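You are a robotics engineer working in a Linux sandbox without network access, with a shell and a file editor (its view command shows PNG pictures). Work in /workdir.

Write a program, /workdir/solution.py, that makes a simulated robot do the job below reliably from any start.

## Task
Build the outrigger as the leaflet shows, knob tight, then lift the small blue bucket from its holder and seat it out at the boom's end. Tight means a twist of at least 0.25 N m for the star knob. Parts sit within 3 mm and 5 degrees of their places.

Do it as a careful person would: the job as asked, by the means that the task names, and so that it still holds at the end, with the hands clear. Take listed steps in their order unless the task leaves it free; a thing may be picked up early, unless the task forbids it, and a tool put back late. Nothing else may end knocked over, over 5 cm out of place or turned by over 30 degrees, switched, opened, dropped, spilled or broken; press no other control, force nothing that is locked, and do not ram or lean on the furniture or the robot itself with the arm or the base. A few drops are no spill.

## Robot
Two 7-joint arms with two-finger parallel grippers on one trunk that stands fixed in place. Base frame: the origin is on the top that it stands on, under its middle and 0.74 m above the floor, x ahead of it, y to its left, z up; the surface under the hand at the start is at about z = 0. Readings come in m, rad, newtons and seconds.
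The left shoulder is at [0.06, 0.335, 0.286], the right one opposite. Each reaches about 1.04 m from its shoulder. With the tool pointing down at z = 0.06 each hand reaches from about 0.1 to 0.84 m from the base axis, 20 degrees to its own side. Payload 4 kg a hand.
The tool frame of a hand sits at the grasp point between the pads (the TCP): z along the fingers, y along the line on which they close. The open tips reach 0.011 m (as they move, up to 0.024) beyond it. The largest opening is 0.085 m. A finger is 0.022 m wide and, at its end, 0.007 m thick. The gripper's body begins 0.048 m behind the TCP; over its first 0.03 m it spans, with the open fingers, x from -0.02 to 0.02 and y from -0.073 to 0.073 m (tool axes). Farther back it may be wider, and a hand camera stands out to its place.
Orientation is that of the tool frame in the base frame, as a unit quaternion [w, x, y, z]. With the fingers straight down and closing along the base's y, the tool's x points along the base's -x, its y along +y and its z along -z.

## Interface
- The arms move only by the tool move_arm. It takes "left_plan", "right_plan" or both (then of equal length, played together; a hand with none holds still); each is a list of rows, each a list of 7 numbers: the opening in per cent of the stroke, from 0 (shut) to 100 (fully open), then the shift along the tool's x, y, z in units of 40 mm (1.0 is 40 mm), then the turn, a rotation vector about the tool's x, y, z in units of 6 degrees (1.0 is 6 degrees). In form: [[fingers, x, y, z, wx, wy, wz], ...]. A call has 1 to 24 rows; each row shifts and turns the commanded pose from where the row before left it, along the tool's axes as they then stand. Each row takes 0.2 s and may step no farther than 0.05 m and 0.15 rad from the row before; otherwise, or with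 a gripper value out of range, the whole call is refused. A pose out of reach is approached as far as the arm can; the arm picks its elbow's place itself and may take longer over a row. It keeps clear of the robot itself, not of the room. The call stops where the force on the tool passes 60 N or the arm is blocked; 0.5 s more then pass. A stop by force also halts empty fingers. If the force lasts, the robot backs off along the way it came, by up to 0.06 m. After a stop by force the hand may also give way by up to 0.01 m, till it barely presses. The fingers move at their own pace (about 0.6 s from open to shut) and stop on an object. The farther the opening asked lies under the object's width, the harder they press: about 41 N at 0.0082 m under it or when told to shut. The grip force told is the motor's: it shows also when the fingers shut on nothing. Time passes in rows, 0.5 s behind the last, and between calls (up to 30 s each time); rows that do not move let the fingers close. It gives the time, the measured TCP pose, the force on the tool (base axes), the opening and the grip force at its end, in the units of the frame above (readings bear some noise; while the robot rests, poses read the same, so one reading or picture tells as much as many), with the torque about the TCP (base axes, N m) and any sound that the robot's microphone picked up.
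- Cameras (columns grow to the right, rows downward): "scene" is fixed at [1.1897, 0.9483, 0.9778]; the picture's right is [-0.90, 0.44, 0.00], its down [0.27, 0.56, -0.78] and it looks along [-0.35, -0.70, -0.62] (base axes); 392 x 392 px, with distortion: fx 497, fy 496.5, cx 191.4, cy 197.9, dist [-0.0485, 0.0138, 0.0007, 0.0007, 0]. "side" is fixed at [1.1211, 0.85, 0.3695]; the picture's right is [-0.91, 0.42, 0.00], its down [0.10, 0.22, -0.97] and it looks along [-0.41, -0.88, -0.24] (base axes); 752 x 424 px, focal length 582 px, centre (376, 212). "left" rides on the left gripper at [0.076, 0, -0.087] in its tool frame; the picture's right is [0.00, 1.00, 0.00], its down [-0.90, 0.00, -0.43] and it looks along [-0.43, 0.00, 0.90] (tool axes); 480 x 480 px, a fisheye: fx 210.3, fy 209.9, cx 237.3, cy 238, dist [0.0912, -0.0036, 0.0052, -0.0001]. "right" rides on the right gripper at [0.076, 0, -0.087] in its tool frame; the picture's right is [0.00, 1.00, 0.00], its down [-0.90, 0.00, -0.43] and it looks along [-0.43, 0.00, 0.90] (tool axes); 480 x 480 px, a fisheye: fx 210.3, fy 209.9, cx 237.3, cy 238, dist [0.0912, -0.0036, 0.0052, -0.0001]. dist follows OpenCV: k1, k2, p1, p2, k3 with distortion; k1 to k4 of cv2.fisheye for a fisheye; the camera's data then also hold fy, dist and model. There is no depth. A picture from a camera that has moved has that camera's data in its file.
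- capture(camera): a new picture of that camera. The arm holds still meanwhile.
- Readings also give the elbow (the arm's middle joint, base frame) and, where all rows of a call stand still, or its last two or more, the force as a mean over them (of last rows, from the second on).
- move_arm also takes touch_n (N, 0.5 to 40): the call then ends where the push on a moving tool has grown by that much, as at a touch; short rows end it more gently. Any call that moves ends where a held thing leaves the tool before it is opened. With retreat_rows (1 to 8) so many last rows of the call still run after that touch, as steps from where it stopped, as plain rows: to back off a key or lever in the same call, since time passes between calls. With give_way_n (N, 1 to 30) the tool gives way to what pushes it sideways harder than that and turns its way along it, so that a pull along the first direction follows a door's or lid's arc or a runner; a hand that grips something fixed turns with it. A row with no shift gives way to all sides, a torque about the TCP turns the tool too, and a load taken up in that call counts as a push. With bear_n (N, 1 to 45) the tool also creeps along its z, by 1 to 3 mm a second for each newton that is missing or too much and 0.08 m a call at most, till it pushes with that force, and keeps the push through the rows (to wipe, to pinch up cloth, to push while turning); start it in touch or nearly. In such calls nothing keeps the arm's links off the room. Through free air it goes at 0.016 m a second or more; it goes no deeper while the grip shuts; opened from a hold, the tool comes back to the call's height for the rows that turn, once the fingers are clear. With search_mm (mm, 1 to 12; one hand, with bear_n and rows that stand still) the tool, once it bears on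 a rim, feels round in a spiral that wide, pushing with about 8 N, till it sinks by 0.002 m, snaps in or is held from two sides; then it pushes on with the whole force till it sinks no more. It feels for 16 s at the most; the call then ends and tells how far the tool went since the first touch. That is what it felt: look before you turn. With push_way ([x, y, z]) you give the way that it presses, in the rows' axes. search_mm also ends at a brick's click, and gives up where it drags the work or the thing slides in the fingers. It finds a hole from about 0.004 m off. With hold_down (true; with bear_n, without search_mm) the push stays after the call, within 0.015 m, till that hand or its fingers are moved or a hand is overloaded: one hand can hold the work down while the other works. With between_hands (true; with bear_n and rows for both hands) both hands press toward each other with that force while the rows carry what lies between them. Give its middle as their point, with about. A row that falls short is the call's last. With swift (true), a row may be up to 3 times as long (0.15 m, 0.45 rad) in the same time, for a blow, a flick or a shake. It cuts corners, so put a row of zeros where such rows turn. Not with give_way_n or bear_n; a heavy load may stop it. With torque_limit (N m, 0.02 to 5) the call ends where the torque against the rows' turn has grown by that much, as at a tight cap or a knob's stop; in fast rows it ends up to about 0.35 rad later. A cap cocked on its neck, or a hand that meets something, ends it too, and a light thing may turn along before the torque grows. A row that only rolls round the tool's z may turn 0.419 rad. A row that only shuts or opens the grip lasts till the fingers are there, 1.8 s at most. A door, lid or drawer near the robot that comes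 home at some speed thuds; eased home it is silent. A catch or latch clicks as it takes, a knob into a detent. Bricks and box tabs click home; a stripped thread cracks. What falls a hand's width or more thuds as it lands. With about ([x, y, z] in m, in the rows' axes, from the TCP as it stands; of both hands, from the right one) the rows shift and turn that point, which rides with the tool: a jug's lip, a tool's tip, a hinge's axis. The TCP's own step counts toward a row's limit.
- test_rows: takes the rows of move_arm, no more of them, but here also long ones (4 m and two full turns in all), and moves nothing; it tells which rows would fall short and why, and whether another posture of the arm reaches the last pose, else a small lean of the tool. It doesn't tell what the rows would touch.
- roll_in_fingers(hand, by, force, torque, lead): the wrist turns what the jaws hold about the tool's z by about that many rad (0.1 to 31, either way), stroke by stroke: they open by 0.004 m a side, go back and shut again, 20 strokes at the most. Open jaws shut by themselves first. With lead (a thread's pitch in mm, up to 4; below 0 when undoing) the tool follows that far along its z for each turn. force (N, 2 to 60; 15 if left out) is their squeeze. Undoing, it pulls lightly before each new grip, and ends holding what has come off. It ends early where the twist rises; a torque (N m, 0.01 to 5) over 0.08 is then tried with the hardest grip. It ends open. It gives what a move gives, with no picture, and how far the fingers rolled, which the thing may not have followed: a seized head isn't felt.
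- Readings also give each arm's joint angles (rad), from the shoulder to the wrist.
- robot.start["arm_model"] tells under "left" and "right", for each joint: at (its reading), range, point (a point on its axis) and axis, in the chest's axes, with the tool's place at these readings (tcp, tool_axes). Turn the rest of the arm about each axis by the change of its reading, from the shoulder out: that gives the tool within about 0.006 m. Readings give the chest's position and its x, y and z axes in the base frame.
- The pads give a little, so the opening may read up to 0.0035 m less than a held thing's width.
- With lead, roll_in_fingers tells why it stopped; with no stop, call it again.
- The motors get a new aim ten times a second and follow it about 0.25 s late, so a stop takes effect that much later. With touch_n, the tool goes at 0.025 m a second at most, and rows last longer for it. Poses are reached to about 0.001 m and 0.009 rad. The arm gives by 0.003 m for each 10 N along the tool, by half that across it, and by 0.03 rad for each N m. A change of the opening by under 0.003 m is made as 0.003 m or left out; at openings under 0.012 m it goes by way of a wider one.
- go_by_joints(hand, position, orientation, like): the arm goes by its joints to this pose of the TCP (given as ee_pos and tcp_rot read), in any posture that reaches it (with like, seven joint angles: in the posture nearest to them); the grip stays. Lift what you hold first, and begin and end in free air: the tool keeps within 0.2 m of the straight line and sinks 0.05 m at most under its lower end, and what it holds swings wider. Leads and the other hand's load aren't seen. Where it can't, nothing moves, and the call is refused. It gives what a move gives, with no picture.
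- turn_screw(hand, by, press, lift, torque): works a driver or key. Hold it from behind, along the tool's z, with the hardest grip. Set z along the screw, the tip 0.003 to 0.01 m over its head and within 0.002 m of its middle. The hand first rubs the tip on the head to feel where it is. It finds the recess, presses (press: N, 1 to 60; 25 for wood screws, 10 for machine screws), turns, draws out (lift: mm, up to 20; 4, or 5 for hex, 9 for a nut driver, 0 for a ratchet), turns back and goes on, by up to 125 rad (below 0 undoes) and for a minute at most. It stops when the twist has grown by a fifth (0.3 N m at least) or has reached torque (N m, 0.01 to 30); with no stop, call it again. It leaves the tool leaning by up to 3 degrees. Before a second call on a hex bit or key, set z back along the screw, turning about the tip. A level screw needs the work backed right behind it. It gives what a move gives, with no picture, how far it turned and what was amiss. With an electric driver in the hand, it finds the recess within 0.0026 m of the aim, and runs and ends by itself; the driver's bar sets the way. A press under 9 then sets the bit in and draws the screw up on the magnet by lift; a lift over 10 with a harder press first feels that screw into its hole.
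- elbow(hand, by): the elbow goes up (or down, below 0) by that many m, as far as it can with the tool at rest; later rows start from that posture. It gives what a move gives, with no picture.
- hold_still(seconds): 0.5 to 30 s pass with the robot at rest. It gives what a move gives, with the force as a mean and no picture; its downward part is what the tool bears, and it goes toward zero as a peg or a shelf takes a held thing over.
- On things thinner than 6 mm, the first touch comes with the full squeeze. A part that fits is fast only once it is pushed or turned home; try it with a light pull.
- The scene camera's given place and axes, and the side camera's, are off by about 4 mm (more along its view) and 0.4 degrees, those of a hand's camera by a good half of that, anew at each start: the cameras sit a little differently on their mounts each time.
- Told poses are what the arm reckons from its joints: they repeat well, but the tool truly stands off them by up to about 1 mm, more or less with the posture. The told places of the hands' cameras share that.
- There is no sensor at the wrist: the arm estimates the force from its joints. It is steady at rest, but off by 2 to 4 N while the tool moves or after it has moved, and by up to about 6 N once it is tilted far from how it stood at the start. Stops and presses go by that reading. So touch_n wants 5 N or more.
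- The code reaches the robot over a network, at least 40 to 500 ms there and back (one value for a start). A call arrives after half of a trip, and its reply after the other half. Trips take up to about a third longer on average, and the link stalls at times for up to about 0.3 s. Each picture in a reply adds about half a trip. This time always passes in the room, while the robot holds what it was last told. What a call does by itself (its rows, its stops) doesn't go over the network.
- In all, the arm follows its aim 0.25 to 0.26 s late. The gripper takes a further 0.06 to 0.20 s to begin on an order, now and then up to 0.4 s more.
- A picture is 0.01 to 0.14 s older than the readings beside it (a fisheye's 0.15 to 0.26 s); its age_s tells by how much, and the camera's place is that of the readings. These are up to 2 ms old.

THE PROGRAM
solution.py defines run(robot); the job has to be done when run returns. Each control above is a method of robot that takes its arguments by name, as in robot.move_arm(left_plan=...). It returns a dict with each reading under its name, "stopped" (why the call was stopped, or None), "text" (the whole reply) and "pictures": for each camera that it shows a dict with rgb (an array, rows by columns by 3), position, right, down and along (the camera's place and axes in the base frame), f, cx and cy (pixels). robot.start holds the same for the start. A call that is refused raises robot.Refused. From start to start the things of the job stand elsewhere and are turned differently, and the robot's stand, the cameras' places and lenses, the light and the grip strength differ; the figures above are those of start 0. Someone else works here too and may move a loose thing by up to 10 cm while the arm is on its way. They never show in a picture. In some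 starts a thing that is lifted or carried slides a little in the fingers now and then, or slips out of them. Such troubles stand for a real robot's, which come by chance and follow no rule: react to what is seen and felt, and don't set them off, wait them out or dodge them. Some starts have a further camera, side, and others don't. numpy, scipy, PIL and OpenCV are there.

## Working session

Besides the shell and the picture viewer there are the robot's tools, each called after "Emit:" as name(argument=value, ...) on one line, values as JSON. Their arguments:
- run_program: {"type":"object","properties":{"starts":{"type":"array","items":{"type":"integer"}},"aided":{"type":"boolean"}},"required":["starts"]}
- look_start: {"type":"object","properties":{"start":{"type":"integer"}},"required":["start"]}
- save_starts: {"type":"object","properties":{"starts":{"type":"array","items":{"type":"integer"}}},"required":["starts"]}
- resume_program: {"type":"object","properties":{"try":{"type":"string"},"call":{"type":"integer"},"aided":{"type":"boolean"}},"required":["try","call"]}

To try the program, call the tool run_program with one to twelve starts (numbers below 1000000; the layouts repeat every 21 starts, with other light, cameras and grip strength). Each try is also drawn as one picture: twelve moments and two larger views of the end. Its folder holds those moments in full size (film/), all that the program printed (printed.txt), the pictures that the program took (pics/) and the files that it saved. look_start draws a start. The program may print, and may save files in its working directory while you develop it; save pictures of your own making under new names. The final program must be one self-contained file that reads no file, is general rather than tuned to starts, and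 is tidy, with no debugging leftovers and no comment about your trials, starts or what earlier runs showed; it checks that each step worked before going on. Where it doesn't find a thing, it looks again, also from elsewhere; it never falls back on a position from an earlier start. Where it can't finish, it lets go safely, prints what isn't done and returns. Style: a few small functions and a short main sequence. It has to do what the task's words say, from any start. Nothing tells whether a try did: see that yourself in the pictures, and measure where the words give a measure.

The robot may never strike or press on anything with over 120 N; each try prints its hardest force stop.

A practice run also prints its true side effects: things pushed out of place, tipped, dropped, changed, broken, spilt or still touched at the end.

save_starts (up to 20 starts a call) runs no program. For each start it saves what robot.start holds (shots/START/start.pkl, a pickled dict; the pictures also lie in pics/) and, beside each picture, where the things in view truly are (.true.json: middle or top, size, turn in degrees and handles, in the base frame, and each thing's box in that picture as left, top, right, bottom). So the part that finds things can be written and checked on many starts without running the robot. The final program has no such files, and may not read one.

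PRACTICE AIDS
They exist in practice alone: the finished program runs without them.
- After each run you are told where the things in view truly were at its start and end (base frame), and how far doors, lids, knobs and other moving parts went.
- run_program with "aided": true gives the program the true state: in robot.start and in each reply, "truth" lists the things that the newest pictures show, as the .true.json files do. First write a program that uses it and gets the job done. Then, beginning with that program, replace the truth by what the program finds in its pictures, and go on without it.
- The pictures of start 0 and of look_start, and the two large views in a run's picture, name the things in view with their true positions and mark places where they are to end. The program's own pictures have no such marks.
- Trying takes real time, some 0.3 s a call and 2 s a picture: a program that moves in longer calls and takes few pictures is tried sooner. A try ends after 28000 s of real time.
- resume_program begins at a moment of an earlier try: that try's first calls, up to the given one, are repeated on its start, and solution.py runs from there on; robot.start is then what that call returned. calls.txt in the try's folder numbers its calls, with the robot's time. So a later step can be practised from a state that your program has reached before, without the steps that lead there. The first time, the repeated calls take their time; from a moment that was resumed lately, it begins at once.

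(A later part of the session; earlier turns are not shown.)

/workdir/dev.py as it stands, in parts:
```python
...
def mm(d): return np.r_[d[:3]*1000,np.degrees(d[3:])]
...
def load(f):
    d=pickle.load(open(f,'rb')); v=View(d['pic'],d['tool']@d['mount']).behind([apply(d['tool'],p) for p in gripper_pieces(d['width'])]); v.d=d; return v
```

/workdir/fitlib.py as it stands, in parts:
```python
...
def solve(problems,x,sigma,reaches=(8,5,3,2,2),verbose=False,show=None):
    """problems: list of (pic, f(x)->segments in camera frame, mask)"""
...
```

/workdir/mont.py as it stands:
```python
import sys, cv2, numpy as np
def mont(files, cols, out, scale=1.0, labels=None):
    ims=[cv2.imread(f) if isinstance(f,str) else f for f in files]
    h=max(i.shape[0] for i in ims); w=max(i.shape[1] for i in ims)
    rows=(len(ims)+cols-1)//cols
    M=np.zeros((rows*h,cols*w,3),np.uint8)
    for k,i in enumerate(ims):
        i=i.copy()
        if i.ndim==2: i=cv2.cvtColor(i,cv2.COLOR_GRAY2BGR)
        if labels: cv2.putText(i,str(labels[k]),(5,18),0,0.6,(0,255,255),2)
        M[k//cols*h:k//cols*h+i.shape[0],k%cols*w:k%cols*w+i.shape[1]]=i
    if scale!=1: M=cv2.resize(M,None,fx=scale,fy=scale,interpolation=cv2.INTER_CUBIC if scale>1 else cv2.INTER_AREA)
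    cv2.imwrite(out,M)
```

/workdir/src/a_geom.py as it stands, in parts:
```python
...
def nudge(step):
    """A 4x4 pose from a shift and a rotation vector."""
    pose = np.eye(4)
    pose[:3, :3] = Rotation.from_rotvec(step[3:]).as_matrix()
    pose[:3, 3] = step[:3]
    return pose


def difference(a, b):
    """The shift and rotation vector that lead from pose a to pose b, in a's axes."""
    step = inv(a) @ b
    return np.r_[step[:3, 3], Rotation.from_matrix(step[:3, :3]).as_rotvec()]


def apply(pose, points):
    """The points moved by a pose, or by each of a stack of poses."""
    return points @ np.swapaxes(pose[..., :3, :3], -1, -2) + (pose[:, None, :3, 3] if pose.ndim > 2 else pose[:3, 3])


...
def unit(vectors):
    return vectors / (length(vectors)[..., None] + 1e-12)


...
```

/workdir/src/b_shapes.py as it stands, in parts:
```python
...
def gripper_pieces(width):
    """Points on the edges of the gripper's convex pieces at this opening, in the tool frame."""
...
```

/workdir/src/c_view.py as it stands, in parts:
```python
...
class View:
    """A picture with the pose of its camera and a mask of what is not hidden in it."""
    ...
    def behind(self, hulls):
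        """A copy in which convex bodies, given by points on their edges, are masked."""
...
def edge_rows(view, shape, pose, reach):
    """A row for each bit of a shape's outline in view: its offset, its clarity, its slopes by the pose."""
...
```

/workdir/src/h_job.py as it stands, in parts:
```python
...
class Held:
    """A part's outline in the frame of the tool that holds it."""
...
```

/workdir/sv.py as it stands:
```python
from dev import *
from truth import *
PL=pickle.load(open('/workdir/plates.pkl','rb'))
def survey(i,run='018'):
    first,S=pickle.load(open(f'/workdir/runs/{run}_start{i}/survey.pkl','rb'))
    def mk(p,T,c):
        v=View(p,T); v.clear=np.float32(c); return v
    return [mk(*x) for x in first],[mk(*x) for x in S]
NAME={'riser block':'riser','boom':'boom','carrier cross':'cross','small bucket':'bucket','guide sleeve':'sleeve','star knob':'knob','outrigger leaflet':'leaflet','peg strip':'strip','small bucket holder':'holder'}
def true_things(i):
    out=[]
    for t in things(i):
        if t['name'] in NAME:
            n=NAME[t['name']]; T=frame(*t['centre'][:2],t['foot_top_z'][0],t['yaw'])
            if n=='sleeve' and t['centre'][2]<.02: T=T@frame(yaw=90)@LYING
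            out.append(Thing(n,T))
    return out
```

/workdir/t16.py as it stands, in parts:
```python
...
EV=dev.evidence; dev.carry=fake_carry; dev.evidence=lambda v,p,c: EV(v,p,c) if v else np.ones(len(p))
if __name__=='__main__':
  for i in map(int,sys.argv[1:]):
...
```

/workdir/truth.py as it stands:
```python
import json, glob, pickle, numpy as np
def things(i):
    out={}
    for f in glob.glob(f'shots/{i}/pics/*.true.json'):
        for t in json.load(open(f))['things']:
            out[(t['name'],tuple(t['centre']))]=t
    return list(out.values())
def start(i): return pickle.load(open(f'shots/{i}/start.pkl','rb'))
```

View /workdir/v/a.png

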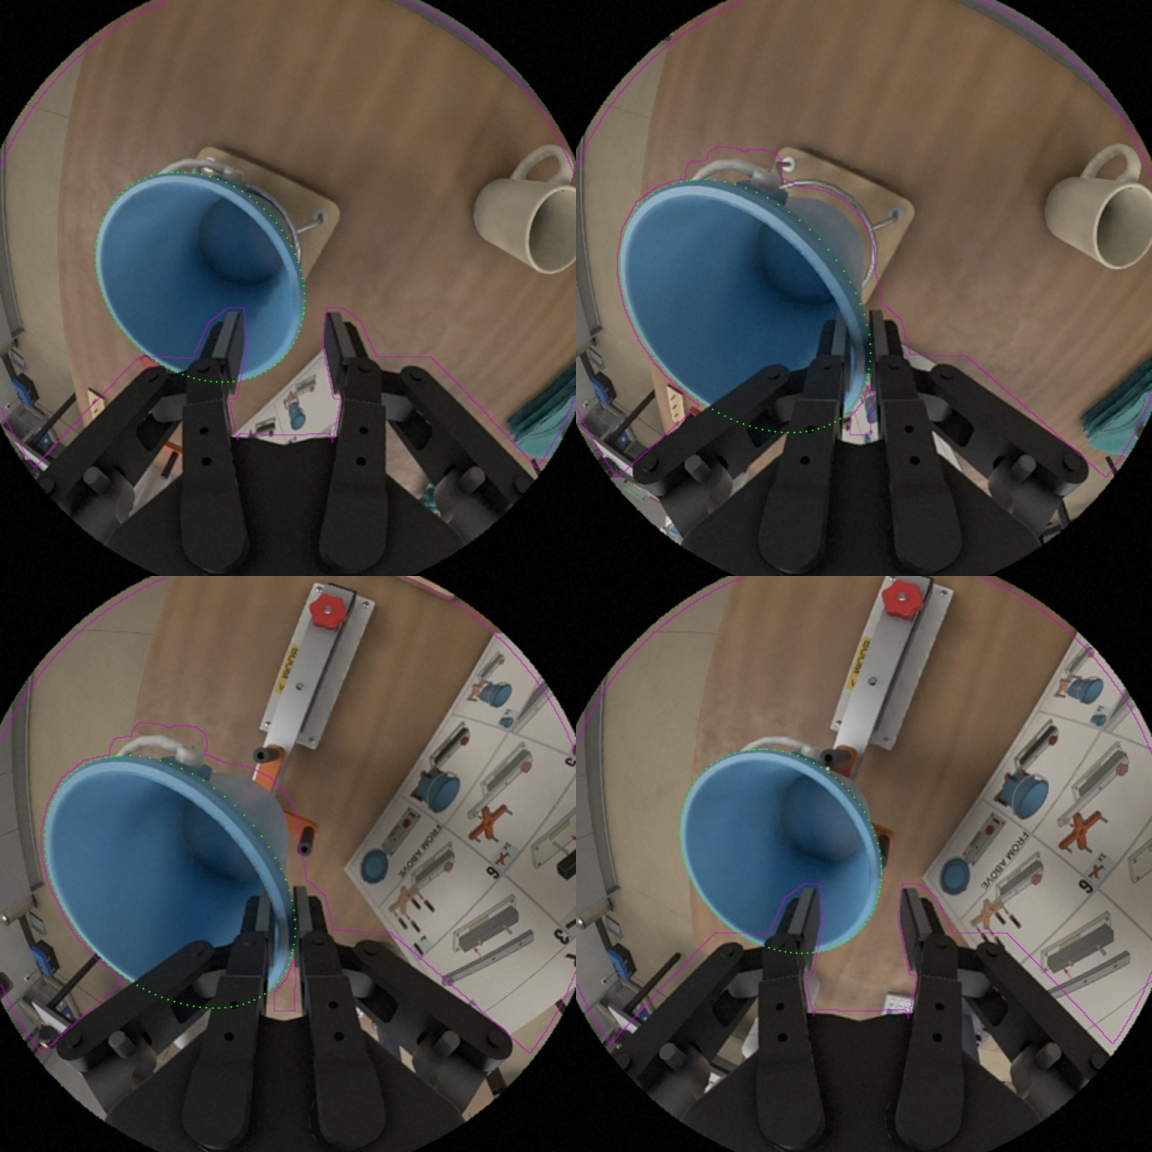

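```bash
cd /workdir; cat > t19.py <<'E'
from dev import *
import dev
def fit7(views, shape, pose, spread, reaches=(6, 4, 2.5, 1.5), bias=0.3):
    step, spread = np.zeros(7), np.array([*spread, bias])
    for reach in reaches:
        rows = np.vstack([edge_rows(view, shape, pose @ nudge(step[:6]), reach) for view in views])
        if len(rows) < 15:
            return pose, 0.0, 0
        offset, clarity, slopes, change = rows[:, 0]-step[6], rows[:, 1], np.c_[rows[:, 2:], np.ones(len(rows))], np.zeros(7)
        for tolerance in np.array([1, 0.5, 0.3, 0.2, 0.2]) * reach:
            weight = 4 * clarity / (1 + ((offset - slopes @ change) / tolerance) ** 2)
            change = np.linalg.solve(slopes.T @ (slopes * weight[:, None]) + np.diag(spread ** -2),
                                     slopes.T @ (weight * offset) - step / spread ** 2)
        step += change
    return pose @ nudge(step[:6]), np.mean((clarity > 0.1) & (abs(offset - slopes @ change) < 0.7)), step[6]
if __name__=='__main__':
  name=sys.argv[1]
  for d in sorted(glob.glob('runs/025*')):
    prev=None
    for f in sorted(glob.glob(d+'/hold*.pkl'),key=lambda f:int(f.split('hold')[1][:-4])):
        pic,vp,tool,w,n,before,after=pickle.load(open(f,'rb')); k=int(f.split('hold')[1][:-4])
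        first=not os.path.exists(f'{d}/hold{k-1:02d}.pkl') and os.path.exists(f'{d}/fit{k-1:02d}_{n}.jpg')
        if first: h0=before; s=''
        if n!=name or not(first or prev==k-1): continue
        prev=k if first else None
        v=View(pic,vp).behind([apply(tool,p) for p in gripper_pieces(w)])
        small=n in('sleeve','knob')
        spread = (0.002, 0.0002, 0.004, 0.003, 0.03, 0.003) if small else (0.002, 0.0005, 0.002, 0.03, 0.04, 0.01)
        s=''
        for b in (1e-4,0.5):
            T,sh,bb=fit7([v],Held(SHAPES[n],h0),tool,spread,bias=b)
            s+=f' | {mm(difference(h0,inv(tool)@T@h0))[[0,1,2,3,4]].round(1)} {sh:.2f} b{bb:.2f}'
        print(d[-6:],k,'1' if first else '2',s)
E
python3 t19.py sleeve
```

```text
start1 2 1  | [-0.2  0.3 -0.8  0.2  0.2] 0.91 b-0.00 | [ 0.   0.3 -0.4  0.2  0.2] 0.91 b-0.07
start1 3 2  | [-0.2  0.4 -1.1  0.3 -0.1] 1.00 b-0.00 | [-0.1  0.4 -0.9  0.3 -0. ] 1.00 b-0.03
start1 28 1  | [-0.6  0.1 -0.   0.  -0.1] 0.98 b-0.00 | [-0.   0.1  1.   0.   0.2] 0.98 b-0.11
start1 29 2  | [-0.4  0.1 -0.   0.  -0.1] 1.00 b-0.00 | [0.  0.1 0.9 0.  0.1] 1.00 b-0.10
start1 33 1  | [-1.9  0.1 -2.9  0.  -0.4] 0.98 b-0.00 | [-0.4  0.1 -0.3  0.1  0.2] 1.00 b-0.37
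start1 35 1  | [-0.5 -0.1 -0.5 -0.2  0.1] 0.98 b-0.00 | [-0.1 -0.1  0.2 -0.2  0.3] 0.98 b-0.09
start1 36 2  | [-0.6 -0.  -0.9 -0.1 -0.1] 1.00 b-0.00 | [ 0.1 -0.1  0.5 -0.2  0.3] 1.00 b-0.17
start1 40 1  | [-1.5  0.2 -2.8  0.1 -0.4] 0.98 b-0.00 | [-0.1  0.2 -0.3  0.1  0.2] 1.00 b-0.33
start1 41 2  | [-1.6  0.2 -3.   0.1 -0.5] 0.98 b-0.00 | [-0.   0.2 -0.4  0.1  0. ] 1.00 b-0.37
start1 48 1  | [-0.6  0.3 -1.2  0.2 -0.1] 1.00 b-0.00 | [ 0.2  0.3 -0.2  0.2  0.4] 1.00 b-0.16
start1 49 2  | [-0.5  0.2 -1.   0.1  0.1] 1.00 b-0.00 | [-0.3  0.2 -0.8  0.1  0.2] 1.00 b-0.04
start1 56 1  | [-0.8  0.2 -1.   0.1 -0.2] 1.00 b-0.00 | [0.1 0.2 0.1 0.1 0.4] 1.00 b-0.17
start1 57 2  | [-0.7  0.2 -1.   0.1 -0.3] 1.00 b-0.00 | [ 0.1  0.2 -0.1  0.1  0.2] 1.00 b-0.15
start1 64 1  | [-0.4 -0.1 -1.3 -0.2 -0.2] 1.00 b-0.00 | [ 0.5 -0.2 -0.1 -0.2  0.5] 1.00 b-0.18
start1 65 2  | [-0.3  0.1  0.2 -0.   1.1] 0.98 b0.00 | [-0.6  0.1 -0.1 -0.   0.9] 0.98 b0.05
start3 17 1  | [-0.2  0.  -0.2 -0.1  0.2] 1.00 b0.00 | [-0.2  0.  -0.2 -0.1  0.3] 1.00 b-0.00
start3 18 2  | [-0.2 -0.  -0.2 -0.1  0.3] 1.00 b-0.00 | [-0.1 -0.   0.  -0.1  0.4] 1.00 b-0.02
start3 26 1  | [-0.4  0.  -0.9 -0.1 -0. ] 1.00 b-0.00 | [-0.   0.  -0.3 -0.1  0.1] 1.00 b-0.07
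start3 27 2  | [-0.2  0.  -0.5 -0.1  0.1] 1.00 b-0.00 | [-0.1  0.  -0.3 -0.1  0.2] 1.00 b-0.02
start3 31 1  | [-0.2  0.1 -0.3  0.   0.3] 0.98 b0.00 | [-0.2  0.1 -0.3  0.   0.3] 0.98 b0.00
start3 32 2  | [-0.1  0.   0.   0.   0.4] 0.95 b0.00 | [-0.4  0.  -0.6 -0.   0.4] 0.97 b0.08
start3 36 1  | [ 0.4 -0.2  0.1 -0.3  0.2] 1.00 b0.00 | [ 0.4 -0.2  0.  -0.3  0.2] 1.00 b0.02
start3 37 2  | [ 0.3 -0.2  0.  -0.2  0.3] 0.98 b0.00 | [ 0.1 -0.2 -0.3 -0.2  0.3] 0.98 b0.05
start3 41 1  | [ 0.1  0.2 -0.9  0.1 -0.3] 1.00 b-0.00 | [ 0.3  0.2 -0.5  0.1 -0.2] 1.00 b-0.05
start3 42 2  | [ 0.2  0.2 -0.7  0.1 -0.3] 1.00 b-0.00 | [ 0.3  0.2 -0.5  0.1 -0.2] 1.00 b-0.03
start4 23 1  | [-0.7 -0.2 -0.5 -0.2 -0.1] 1.00 b-0.00 | [-0.3 -0.2  0.2 -0.2  0.1] 1.00 b-0.07
start4 24 2  | [-0.5 -0.1 -0.1 -0.2  0.1] 0.96 b-0.00 | [-0.2 -0.1  0.4 -0.2  0.2] 0.96 b-0.05
start4 28 1  | [-0.7  0.1 -1.9 -0.   0.1] 1.00 b-0.00 | [-0.1  0.1 -0.8 -0.   0.4] 1.00 b-0.13
start4 29 2  | [-0.7  0.1 -1.8  0.   0.2] 0.98 b-0.00 | [-0.3  0.1 -1.   0.   0.4] 1.00 b-0.08
start4 33 1  | [-0.2  0.2  0.9  0.1  0. ] 1.00 b-0.00 | [-0.1  0.2  1.1  0.1  0.1] 1.00 b-0.03
start4 34 2  | [-0.   0.1  1.1  0.1  0. ] 1.00 b0.00 | [-0.   0.1  1.1  0.1  0. ] 1.00 b-0.00
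start4 38 1  | [-0.6  0.3 -1.5  0.2 -0.1] 1.00 b-0.00 | [ 0.1  0.3 -0.3  0.2  0.2] 1.00 b-0.16
start4 39 2  | [-0.4  0.2 -0.9  0.1  0.2] 1.00 b-0.00 | [-0.1  0.2 -0.4  0.2  0.4] 1.00 b-0.07
start5 23 1  | [-0.5 -0.  -2.2 -0.  -0.9] 0.78 b-0.00 | [ 0.5  0.  -0.4 -0.  -0.4] 0.78 b-0.22
start5 24 2  | [-0.1  0.  -1.5 -0.1 -0.7] 0.94 b-0.00 | [ 0.5  0.  -0.5 -0.1 -0.4] 0.94 b-0.11
start5 28 1  | [-1.3  0.1 -1.7  0.  -0.3] 1.00 b-0.00 | [-0.1  0.1  0.2  0.1  0.1] 1.00 b-0.25
start5 29 2  | [-1.7  0.1 -2.5  0.1 -0.5] 0.93 b-0.00 | [-0.5  0.2 -0.5  0.1 -0.1] 0.93 b-0.27
start5 33 1  | [-0.6  0.1 -1.6  0.1 -0.6] 1.00 b-0.00 | [ 0.2  0.1 -0.3  0.1 -0.2] 0.96 b-0.19
start5 34 2  | [-0.6  0.1 -1.7  0.  -0.8] 0.95 b-0.00 | [ 0.4  0.1 -0.   0.  -0.3] 0.95 b-0.27
start5 38 1  | [ 0.   0.  -0.8 -0.  -0.1] 0.90 b0.00 | [-0.   0.  -0.7 -0.  -0.1] 0.90 b0.00
start5 39 2  | [-0.2  0.  -1.8  0.  -0.1] 0.81 b-0.00 | [ 0.1  0.  -0.7  0.  -0.4] 0.77 b-0.27
start7 7 1  | [-0.9  0.1 -2.1 -0.1 -0.8] 1.00 b-0.00 | [ 0.6  0.   0.6 -0.1  0. ] 1.00 b-0.33
start7 8 2  | [-0.9  0.1 -1.9 -0.  -0.7] 0.95 b-0.00 | [ 0.5  0.   0.5 -0.1  0. ] 0.98 b-0.28
start7 29 1  | [-1.6  0.4 -2.5  0.2 -0.5] 0.95 b-0.00 | [-0.   0.3  0.2  0.2  0.4] 1.00 b-0.37
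start7 30 2  | [-1.6  0.4 -2.4  0.2 -0.3] 1.00 b-0.00 | [-0.2  0.3  0.1  0.2  0.5] 1.00 b-0.33
start7 38 1  | [-0.5 -0.   0.1 -0.1  0.5] 0.98 b0.00 | [-0.8 -0.  -0.4 -0.1  0.4] 0.98 b0.07
start7 39 2  | [-0.5 -0.   0.  -0.1  0.4] 0.98 b0.00 | [-0.8 -0.  -0.5 -0.1  0.3] 0.98 b0.07
start7 43 1  | [ 0.2 -0.2 -0.7 -0.2 -0. ] 0.98 b0.00 | [-0.  -0.2 -1.2 -0.2 -0.1] 0.98 b0.07
start7 44 2  | [ 0.4 -0.1 -0.4 -0.1  0. ] 0.92 b0.00 | [ 0.2 -0.1 -0.8 -0.1 -0.1] 0.92 b0.04
start7 48 1  | [-0.5  0.3  0.2  0.2  0.5] 1.00 b0.00 | [-0.9  0.3 -0.7  0.2  0.4] 1.00 b0.10
start7 49 2  | [-0.5  0.3  0.4  0.2  0.7] 1.00 b0.00 | [-1.   0.2 -0.8  0.2  0.5] 1.00 b0.15
start7 53 1  | [-0.4 -0.4 -1.  -0.2  0.3] 0.81 b-0.00 | [-0.2 -0.4 -0.7 -0.2  0.4] 0.81 b-0.04
start7 54 2  | [-0.3 -0.3 -0.8 -0.2  0.3] 0.95 b-0.00 | [-0.2 -0.3 -0.6 -0.2  0.4] 0.93 b-0.02
start8 2 1  | [ 0.3 -0.  -0.1 -0.1 -0.3] 0.98 b0.00 | [ 0.2 -0.  -0.3 -0.1 -0.4] 0.98 b0.01
start8 3 2  | [ 0.2 -0.1 -0.1 -0.  -0.1] 0.94 b-0.00 | [ 0.3 -0.1  0.1 -0.  -0.1] 0.93 b-0.04
start8 26 1  | [-0.3  0.2  0.3  0.2  0.4] 1.00 b0.00 | [-0.7  0.2 -0.2  0.2  0.3] 0.98 b0.08
start8 27 2  | [-0.4  0.2  0.2  0.1  0.4] 0.98 b0.00 | [-0.8  0.2 -0.4  0.1  0.2] 0.98 b0.07
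start8 31 1  | [ 0.1  0.   0.2 -0.   0.2] 1.00 b0.00 | [-0.3  0.  -0.4 -0.  -0. ] 1.00 b0.08
start8 32 2  | [ 0.1  0.   0.3 -0.   0.2] 0.90 b0.00 | [-0.1  0.  -0.1 -0.   0.1] 0.90 b0.07
start8 36 1  | [-0.4  0.2  0.1  0.2  0.5] 1.00 b0.00 | [-0.6  0.3 -0.2  0.2  0.4] 1.00 b0.03
start8 38 1  | [ 0.2 -0.  -0.3 -0.1 -0.2] 1.00 b0.00 | [ 0.3 -0.  -0.3 -0.1 -0.2] 1.00 b-0.01
start8 39 2  | [ 0.4  0.  -0.1 -0.  -0.2] 0.98 b0.00 | [ 0.2  0.  -0.4 -0.1 -0.3] 0.98 b0.03
start8 46 1  | [0.1 0.2 0.4 0.1 0.2] 1.00 b0.00 | [-0.1  0.2 -0.2  0.1  0.1] 1.00 b0.06
start8 47 2  | [-0.   0.2  0.   0.1  0.1] 1.00 b0.00 | [-0.3  0.2 -0.7  0.1 -0. ] 1.00 b0.07
start8 54 1  | [ 0.1 -0.1  0.5 -0.2  0.1] 0.98 b0.00 | [-0.2 -0.1 -0.2 -0.2  0. ] 1.00 b0.09
start8 55 2  | [-0.  -0.1  0.3 -0.2  0.1] 1.00 b0.00 | [-0.1 -0.1 -0.  -0.1  0. ] 1.00 b0.02
start8 62 1  | [-0.7 -0.1  0.2 -0.1  0.2] 1.00 b-0.00 | [-0.7 -0.1  0.3 -0.1  0.2] 1.00 b-0.01
start8 63 2  | [-0.7 -0.1  0.2 -0.1  0.3] 0.98 b0.00 | [-0.8 -0.1  0.  -0.1  0.2] 0.98 b0.03
start8 70 1  | [ 0.2  0.   0.9 -0.   0.1] 1.00 b0.00 | [-0.   0.   0.3 -0.  -0. ] 1.00 b0.05
start8 71 2  | [ 0.2  0.   0.9 -0.   0.1] 0.94 b0.00 | [-0.3  0.  -0.2 -0.  -0. ] 0.98 b0.13
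```

```bash
cd /workdir; for n in riser boom cross bucket knob; do echo $n; python3 t19.py $n | cut -c1-130; done
```

```text
riser
start1 6 1  | [ 0.  -0.2  0.1 -0.5  0.1] 1.00 b-0.00 | [ 0.1 -0.1  0.1 -0.5  0.1] 1.00 b-0.03
start1 7 2  | [-0.  -0.3 -0.1 -0.8  0.2] 0.91 b-0.00 | [ 0.   0.   0.1 -0.2  0.2] 0.89 b-0.14
start3 2 1  | [-0.2  0.1  0.2  0.2  0.3] 0.96 b-0.00 | [-0.2  0.1  0.2  0.1  0.3] 0.96 b-0.00
start3 3 2  | [-0.2 -0.3  0.1 -0.6  0.3] 0.92 b-0.00 | [-0.2 -0.2  0.2 -0.5  0.3] 0.92 b-0.05
start4 2 1  | [ 0.2 -0.1 -1.  -0.5  0.1] 0.87 b-0.00 | [ 0.3 -0.  -1.  -0.3  0.1] 0.87 b-0.08
start4 3 2  | [ 0.2  0.1 -1.1 -0.1  0.1] 0.94 b-0.00 | [ 0.2  0.2 -1.   0.1  0. ] 0.94 b-0.13
start5 3 1  | [ 0.   0.2 -0.6  0.7 -0. ] 0.98 b0.00 | [-0.   0.2 -0.6  0.6  0. ] 0.98 b0.03
start5 4 2  | [ 0.  -0.3 -1.  -0.4  0.1] 0.90 b-0.00 | [ 0.1 -0.  -0.7  0.1  0.1] 0.92 b-0.26
start7 2 1  | [ 0.2 -0.2 -0.6 -0.6  0.1] 0.94 b-0.00 | [ 0.2 -0.2 -0.6 -0.6  0.1] 0.93 b-0.04
start7 3 2  | [ 0.2 -0.2 -0.7 -0.6  0.1] 0.91 b-0.00 | [ 0.2 -0.2 -0.6 -0.6  0.1] 0.91 b-0.08
start8 6 1  | [ 0.1  0.1 -0.2 -0.1  0.2] 0.88 b0.00 | [ 0.  -0.2 -0.3 -0.5  0.3] 0.90 b0.12
start8 7 2  | [ 0.   0.  -0.2 -0.1  0.2] 0.89 b0.00 | [ 0.   0.  -0.3 -0.1  0.2] 0.90 b0.03
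boom
start1 11 1  | [-0.1 -0.  -1.7 -0.1 -0.4] 0.89 b0.00 | [-0.1 -0.  -2.  -0.1 -0.3] 0.86 b0.13
start1 12 2  | [-0.3 -0.  -2.1 -0.1 -0.4] 0.82 b0.00 | [-0.3  0.  -2.2  0.  -0.4] 0.82 b0.04
start3 7 1  | [ 0.5  0.4 -0.9  0.6  0.2] 1.00 b-0.00 | [ 0.5  0.4 -0.9  0.7  0.2] 1.00 b-0.01
start3 8 2  | [ 0.4  0.5 -1.8  0.9  1.1] 0.96 b0.00 | [ 0.4  0.5 -1.8  0.9  1.1] 0.96 b0.01
start4 7 1  | [-0.1 -0.2 -0.3  0.1 -0. ] 0.99 b0.00 | [-0.1 -0.1 -0.4  0.1 -0. ] 0.99 b0.06
start4 8 2  | [-0.  -0.1 -0.4  0.2  0. ] 0.92 b0.00 | [-0.  -0.1 -0.4  0.2  0. ] 0.93 b0.05
start5 8 1  | [0.1 0.2 0.3 0.2 0.2] 0.95 b-0.00 | [0.7 0.2 0.8 0.2 0.1] 1.00 b-0.19
start5 9 2  | [-0.   0.2 -0.1  0.   0.3] 0.90 b-0.00 | [0.4 0.2 0.4 0.  0.1] 0.91 b-0.22
start7 11 1  | [-0.1 -1.4 -3.1 -1.5  5.8] 0.96 b0.00 | [-0.1 -1.4 -3.2 -1.4  5.8] 0.96 b0.04
start7 12 2  | [-0.7 -0.4  0.3 -0.5  1.1] 0.21 b-0.00 | [-0.5 -0.5  0.5 -0.7  0.7] 0.21 b0.06
start7 19 1  | [-0.2 -0.7 -0.5 -0.8  2.1] 0.98 b0.00 | [-0.2 -0.7 -0.5 -0.8  2.1] 0.97 b0.04
start7 20 2  | [-0.2 -0.8 -0.8 -0.9  2.5] 0.95 b0.00 | [-0.2 -0.8 -0.8 -0.9  2.5] 0.95 b0.03
start8 11 1  | [ 0.1  0.  -0.   0.3 -0.4] 1.00 b0.00 | [ 0.1  0.  -0.1  0.3 -0.4] 1.00 b0.08
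start8 12 2  | [ 0.1  0.  -0.1  0.3 -0.4] 0.93 b0.00 | [ 0.1  0.  -0.2  0.2 -0.4] 0.93 b0.06
cross
start1 21 1  | [-0.3 -0.3  0.1  0.1  0.3] 0.89 b-0.00 | [-0.4 -0.3  0.6  0.1  0.3] 0.90 b-0.27
start1 23 1  | [ 0.   0.3 -1.4  0.  -0.3] 0.87 b-0.00 | [-0.1  0.3 -0.9 -0.  -0.3] 0.89 b-0.31
start1 24 2  | [ 0.1  0.2 -1.6  0.1 -0.6] 0.88 b-0.00 | [-0.   0.2 -0.9  0.1 -0.4] 0.89 b-0.35
start3 21 1  | [ 0.1  0.  -0.  -0.1 -0.1] 0.88 b-0.00 | [-0.1  0.   0.5 -0.1  0. ] 0.91 b-0.29
start3 22 2  | [ 0.1 -0.  -0.1 -0.1 -0.2] 0.88 b-0.00 | [-0.1 -0.   0.6 -0.1 -0.1] 0.91 b-0.34
start4 18 1  | [-0.5  0.2 -0.3  0.1  0. ] 0.90 b-0.00 | [-0.7  0.2  0.2  0.1  0.2] 0.90 b-0.32
start4 19 2  | [-0.6  0.1 -0.4  0.  -0.1] 0.86 b-0.00 | [-0.7  0.1  0.3  0.1  0.1] 0.89 b-0.36
start5 18 1  | [ 0.3  0.2 -0.1 -0.   0.2] 0.89 b-0.00 | [0.2 0.2 0.4 0.1 0.3] 0.89 b-0.30
start5 19 2  | [ 0.3  0.2 -0.2  0.1  0.1] 0.88 b-0.00 | [0.2 0.2 0.4 0.1 0.2] 0.89 b-0.33
start7 33 1  | [-0.   0.  -0.2 -0.3 -0.2] 0.89 b-0.00 | [-0.1  0.   0.1 -0.2 -0.2] 0.90 b-0.23
start7 34 2  | [ 0.  -0.  -0.4 -0.2 -0.2] 0.90 b-0.00 | [-0.1 -0.   0.2 -0.2 -0.2] 0.89 b-0.32
start8 21 1  | [-0.6  0.3 -0.4  0.2 -0. ] 0.88 b-0.00 | [-0.7  0.3  0.   0.2 -0. ] 0.88 b-0.25
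start8 22 2  | [-0.6  0.2 -0.5  0.2 -0.1] 0.86 b-0.00 | [-0.7  0.2  0.   0.2 -0.1] 0.90 b-0.29
bucket
start3 46 1  | [ 1.4  3.2 -3.1  1.2  0.7] 0.80 b0.00 | [ 1.4  3.3 -3.6  1.2  0.6] 0.82 b0.68
start3 48 1  | [ 1.3  2.8 -3.2  0.9  0.6] 0.85 b0.00 | [ 1.1  2.6 -3.9  0.9  0.5] 0.85 b0.68
start3 50 1  | [ 2.4  2.2 -2.7  1.   0.2] 0.88 b0.00 | [ 2.4  2.1 -3.3  1.1  0. ] 0.85 b0.68
start3 52 1  | [ 2.5  2.2 -3.6  1.1  0.2] 0.84 b0.00 | [ 2.4  2.2 -4.2  1.2  0.1] 0.87 b0.65
start3 54 1  | [ 2.   2.5 -2.9  1.3  0.4] 0.82 b0.00 | [ 1.9  2.4 -3.6  1.2  0.2] 0.82 b0.68
start3 56 1  | [ 2.4  2.  -3.2  1.   0.2] 0.89 b0.00 | [ 2.3  1.9 -3.9  0.9  0. ] 0.94 b0.71
start4 43 1  | [ 0.4  3.8 -2.7  1.   0. ] 0.76 b0.00 | [ 0.5  3.6 -3.3  1.   0.1] 0.78 b0.50
start4 44 2  | [ 0.2  4.4 -2.8  1.3  0.1] 0.76 b0.00 | [ 0.3  4.5 -3.1  1.4  0.2] 0.76 b0.44
start7 58 1  | [ 1.7  2.9 -3.3  1.5  0.6] 0.82 b0.00 | [ 1.6  2.9 -3.9  1.5  0.5] 0.80 b0.73
start7 59 2  | [ 2.   3.7 -3.2  2.   0.4] 0.76 b0.00 | [ 2.7  4.3 -3.1  2.3 -0.1] 0.77 b0.46
knob
start1 16 1  | [-0.9  0.1 -0.7  0.   1.1] 0.57 b0.00 | [-1.1  0.1 -2.   0.   0.8] 0.58 b0.14
start1 17 2  | [-1.   0.2 -1.7  0.   0.1] 0.40 b-0.00 | [-1.   0.1 -1.   0.   0.6] 0.41 b-0.10
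start3 12 1  | [-4.2 -0.2 -8.2 -0.   2. ] 0.27 b0.00 | [-5.  -0.1 -8.8 -0.   2.8] 0.34 b0.38
start3 13 2  | [ 0.  -0.   0.2 -0.   2.9] 0.44 b0.00 | [ -6.3   0.1 -11.8   0.    3. ] 0.40 b0.54
start4 12 1  | [ 0.6  0.   1.2 -0.   0.6] 0.53 b0.00 | [-0.8  0.  -0.8  0.  -0.1] 0.56 b0.22
start4 13 2  | [ 0.4 -0.   1.1 -0.   0.9] 0.62 b0.00 | [-0.3 -0.   0.  -0.   0.5] 0.56 b0.19
start5 13 1  | [-1.1  0.  -1.  -0.   0.7] 0.76 b-0.00 | [-0.4  0.  -0.4 -0.   1.4] 0.79 b-0.26
start5 14 2  | [-0.6 -0.  -0.6  0.   1. ] 0.76 b-0.00 | [0.1 0.  0.1 0.  1.8] 0.78 b-0.33
start7 24 1  | [-2.3 -0.  -2.7 -0.   2.8] 0.44 b0.00 | [-6.9  0.  -9.7 -0.   0.9] 0.51 b0.50
start7 25 2  | [-4.8 -0.  -5.7 -0.   3.6] 0.45 b0.00 | [-6.3  0.  -9.1 -0.   0.7] 0.49 b0.47
start8 16 1  | [-5.7 -0.2 -7.7 -0.   1.6] 0.33 b0.00 | [-6.6 -0.1 -8.7 -0.   1.7] 0.32 b0.29
start8 17 2  | [-4.8 -0.2 -6.7 -0.   1.3] 0.33 b0.00 | [-7.2 -0.1 -9.7 -0.   1.7] 0.34 b0.38
```

```bash
cd /workdir; cat > t20.py <<'E'
from t19 import *
res=collections.defaultdict(list)
for d in sorted(glob.glob('runs/025*')):
    for f in sorted(glob.glob(d+'/fit*.pkl')):
        pic,vp,clear,n,before,after=pickle.load(open(f,'rb'))
        if abs(after[2,2])<.5: continue
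        v=View(pic,vp); v.clear=np.float32(clear)
        zs={'plate':[0],'riser':[0,12],'boom':[0,44],'knob':[0,63.3],'cross':[0,56],'sleeve':[0,10,12,70],'bucket':[14,70]}[n]
        z=min(zs,key=lambda z:abs(z-after[2,3]*1000))
        T0=after.copy(); T0[2,3]=z/1000
        row=[]
        for sz,b in((3e-4,1e-4),(3e-4,.5),(3e-3,.5),(1e-5,.5)):
            T,sh,bb=fit7([v],SHAPES[n],T0,(0.004,0.004,sz,0.001,0.001,0.05),bias=b)
            u=unit((T0[:3,3]-vp[:3,3])*[1,1,0])
            row+=[(T[:3,3]-T0[:3,3])@u*1000,T[2,3]*1000-z,bb]
        if sh>.5: res[n,z].append(row)
for k,r in sorted(res.items()):
    r=np.array(r); print(k,len(r)); print('   mean',r.mean(0).reshape(4,3).round(2).tolist()); print('   std ',r.std(0).reshape(4,3).round(2).tolist())
E
python3 t20.py
```

```text
('boom', 0) 7
   mean [[-0.02, -0.2, 0.0], [0.02, -0.26, 0.01], [-0.2, -0.33, 0.01], [0.07, -0.0, -0.02]]
   std  [[0.03, 0.62, 0.0], [0.16, 0.36, 0.1], [0.41, 1.17, 0.09], [0.3, 0.0, 0.14]]
('boom', 44) 12
   mean [[-0.33, 0.08, 0.0], [0.16, -0.1, 0.3], [-2.12, 1.79, 0.12], [0.2, -0.0, 0.29]]
   std  [[0.38, 0.29, 0.0], [0.3, 0.18, 0.25], [2.44, 2.66, 0.11], [0.32, 0.0, 0.27]]
('bucket', 14) 8
   mean [[0.06, 0.23, 0.0], [0.25, -0.03, 0.2], [0.35, -0.23, 0.3], [0.23, 0.0, 0.19]]
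   std  [[0.04, 0.18, 0.0], [0.11, 0.03, 0.11], [0.06, 0.25, 0.04], [0.13, 0.0, 0.13]]
('bucket', 70) 2
   mean [[-0.01, 0.23, 0.0], [0.17, -0.02, 0.17], [0.25, -0.21, 0.26], [0.13, 0.0, 0.16]]
   std  [[0.02, 0.14, 0.0], [0.13, 0.02, 0.05], [0.02, 0.18, 0.02], [0.11, 0.0, 0.07]]
('cross', 0) 7
   mean [[-0.03, -0.69, -0.0], [-0.06, -0.17, -0.25], [-0.03, -0.38, -0.21], [-0.09, -0.0, -0.28]]
   std  [[0.03, 0.1, 0.0], [0.04, 0.07, 0.01], [0.04, 0.19, 0.02], [0.05, 0.0, 0.02]]
('cross', 56) 31
   mean [[-0.15, -0.37, -0.0], [-0.23, -0.1, -0.18], [-0.17, -0.41, -0.14], [-0.25, -0.0, -0.19]]
   std  [[0.15, 0.25, 0.0], [0.22, 0.12, 0.13], [0.29, 0.6, 0.14], [0.21, 0.0, 0.12]]
('knob', 0) 6
   mean [[-0.03, 0.19, 0.0], [0.04, 0.07, 0.17], [-0.87, 2.07, -0.03], [0.07, 0.0, 0.17]]
   std  [[0.13, 0.04, 0.0], [0.16, 0.04, 0.08], [0.63, 1.21, 0.09], [0.14, 0.0, 0.08]]
('knob', 63.3) 6
   mean [[-0.43, 0.19, 0.0], [-0.4, 0.04, 0.18], [-1.01, 1.12, 0.07], [-0.38, -0.0, 0.19]]
   std  [[0.22, 0.04, 0.0], [0.22, 0.04, 0.08], [0.74, 0.88, 0.15], [0.24, 0.0, 0.08]]
('plate', 0) 13
   mean [[0.23, -0.14, 0.0], [0.24, -0.19, 0.04], [0.24, -2.06, 0.26], [0.24, -0.0, 0.02]]
   std  [[0.41, 0.22, 0.0], [0.21, 0.2, 0.21], [0.29, 1.06, 0.26], [0.23, 0.0, 0.19]]
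('riser', 0) 6
   mean [[-0.04, -0.78, -0.0], [-0.11, -0.64, -0.13], [-0.02, -0.97, -0.07], [-0.31, -0.0, -0.24]]
   std  [[0.05, 0.29, 0.0], [0.06, 0.27, 0.04], [0.05, 0.41, 0.06], [0.12, 0.0, 0.07]]
('riser', 12) 6
   mean [[-0.05, -1.08, -0.0], [-0.2, -0.68, -0.23], [-0.06, -1.27, -0.1], [-0.25, -0.0, -0.34]]
   std  [[0.03, 0.29, 0.0], [0.06, 0.16, 0.07], [0.07, 0.46, 0.07], [0.11, 0.0, 0.08]]
('sleeve', 0) 37
   mean [[-0.02, -0.15, -0.0], [-0.16, 0.0, -0.19], [-0.21, 0.12, -0.19], [-0.16, -0.0, -0.19]]
   std  [[0.08, 0.07, 0.0], [0.15, 0.02, 0.12], [0.41, 0.73, 0.14], [0.14, 0.0, 0.12]]
('sleeve', 10) 2
   mean [[-0.03, -0.08, -0.0], [-0.08, 0.0, -0.1], [-0.11, 0.16, -0.1], [-0.08, -0.0, -0.1]]
   std  [[0.07, 0.0, 0.0], [0.08, 0.01, 0.03], [0.28, 0.54, 0.06], [0.07, 0.0, 0.03]]
('sleeve', 12) 2
   mean [[0.08, -0.18, -0.0], [-0.03, -0.03, -0.18], [0.34, -0.8, -0.13], [-0.04, -0.0, -0.18]]
   std  [[0.05, 0.05, 0.0], [0.06, 0.03, 0.06], [0.38, 0.91, 0.0], [0.08, 0.0, 0.06]]
('sleeve', 70) 20
   mean [[-0.36, -0.14, -0.0], [-0.47, -0.01, -0.17], [-0.35, -0.23, -0.16], [-0.48, -0.0, -0.17]]
   std  [[0.15, 0.06, 0.0], [0.14, 0.02, 0.11], [0.29, 0.81, 0.12], [0.14, 0.0, 0.11]]
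```

```bash
cd /workdir; grep -B5 "left the tool" runs/025_start1/log.txt | cut -c1-200 | grep -v TROUBLE; python3 - <<'E'
from sv import *
seen=collections.defaultdict(list)
for i in range(21):
    for t in things(i):
        if t['name'] not in NAME and 'plate' not in t['name'] and 'handle' not in t['name']:
            p=apply(inv(PL[i]),np.array(t['centre']))
            seen[t['name']].append((i,int(p[0]*1000),int(p[1]*1000),int(t['foot_top_z'][1]*1000)))
for k,v in seen.items(): print(k,v)
for i in range(21):
    print(i,[apply(inv(PL[i]),np.array([.06,s*.335,0]))[:2].round(2).tolist() for s in(1,-1)],end=' ')
E
```

```text
  #96 t424 move_arm {'right_plan': 7} p[291.3 122.9  51.6] F[2.4 0.3 0.3] w42.0  
  #97 t426 move_arm {'right_plan': 7, 'touch_n': 10} p[291.7 123.   26. ] F[ 0.9 -0.3  0.1] w42.0  
  #98 t428 move_arm {'right_plan': 4} p[291.6 123.   26.1] F[ 0.5 -0.3  0.4] w23.9  
  #99 t430 move_arm {'right_plan': 7} p[291.6 122.4  46. ] F[-0.2  0.4 -2.2] w23.9  
hold[21] cross moved [-0.3 -0.3  0.1  0.1  0.3  0.3] w 23.9
  #101 t432 move_arm {'right_plan': 21} p[291.6 122.4  97.6] F[1.2 0.1 1. ] w0.0 stopped in row 4 (right hand): the held thing left the tool 
--
  #156 t564 move_arm {'left_plan': 7} p[414.6 -90.2  87.4] F[ 1.7  0.7 -0.9] w33.6  
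  #157 t567 move_arm {'left_plan': 7, 'touch_n': 10} p[413.8 -90.1  62.1] F[ 1.2  0.  -0.3] w33.6  
  #158 t569 move_arm {'left_plan': 4} p[414.6 -90.3  62.8] F[ 1.   0.7 -0.6] w16.0  
  #159 t571 move_arm {'left_plan': 7} p[414.6 -90.2  82.8] F[ 1.4  0.1 -3.5] w16.0  
hold[33] sleeve moved [-1.3  0.  -1.6  0.   0.1 -0. ] w 16.0
  #161 t573 move_arm {'left_plan': 13} p[414.  -89.9 141.6] F[1.4 0.  1.2] w0.0 stopped in row 4 (left hand): the held thing left the tool 
calculator [(0, 569, 296, 20), (3, 569, 294, 20), (6, 568, 296, 20), (7, 570, 294, 20), (8, 570, 294, 20), (13, 569, 296, 20), (17, 571, 293, 20), (18, 570, 295, 20), (20, 571, 290, 20)]
0 [[0.55, 0.55], [-0.12, 0.55]] 1 [[0.61, 0.03], [0.14, 0.5]] 2 [[0.61, 0.03], [0.14, 0.5]] 3 [[0.55, 0.54], [-0.12, 0.54]] 4 [[0.61, 0.03], [0.14, 0.5]] 5 [[0.2, 0.6], [-0.27, 0.13]] 6 [[0.55, 0.55], [-0.12, 0.55]] 7 [[0.56, 0.54], [-0.11, 0.54]] 8 [[0.55, 0.85], [0.08, 0.38]] 9 [[0.61, 0.03], [0.14, 0.5]] 10 [[-0.22, 0.54], [-0.22, -0.13]] 11 [[0.61, 0.03], [0.14, 0.5]] 12 [[0.61, 0.03], [0.14, 0.5]] 13 [[0.55, 0.55], [-0.12, 0.54]] 14 [[0.61, 0.03], [0.14, 0.5]] 15 [[-0.27, 0.49], [-0.27, -0.18]] 16 [[0.61, 0.03], [0.14, 0.5]] 17 [[0.56, 0.54], [-0.11, 0.55]] 18 [[0.56, 0.55], [-0.11, 0.55]] 19 [[0.57, -0.03], [0.09, 0.45]] 20 [[0.56, 0.54], [-0.11, 0.54]] 
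```

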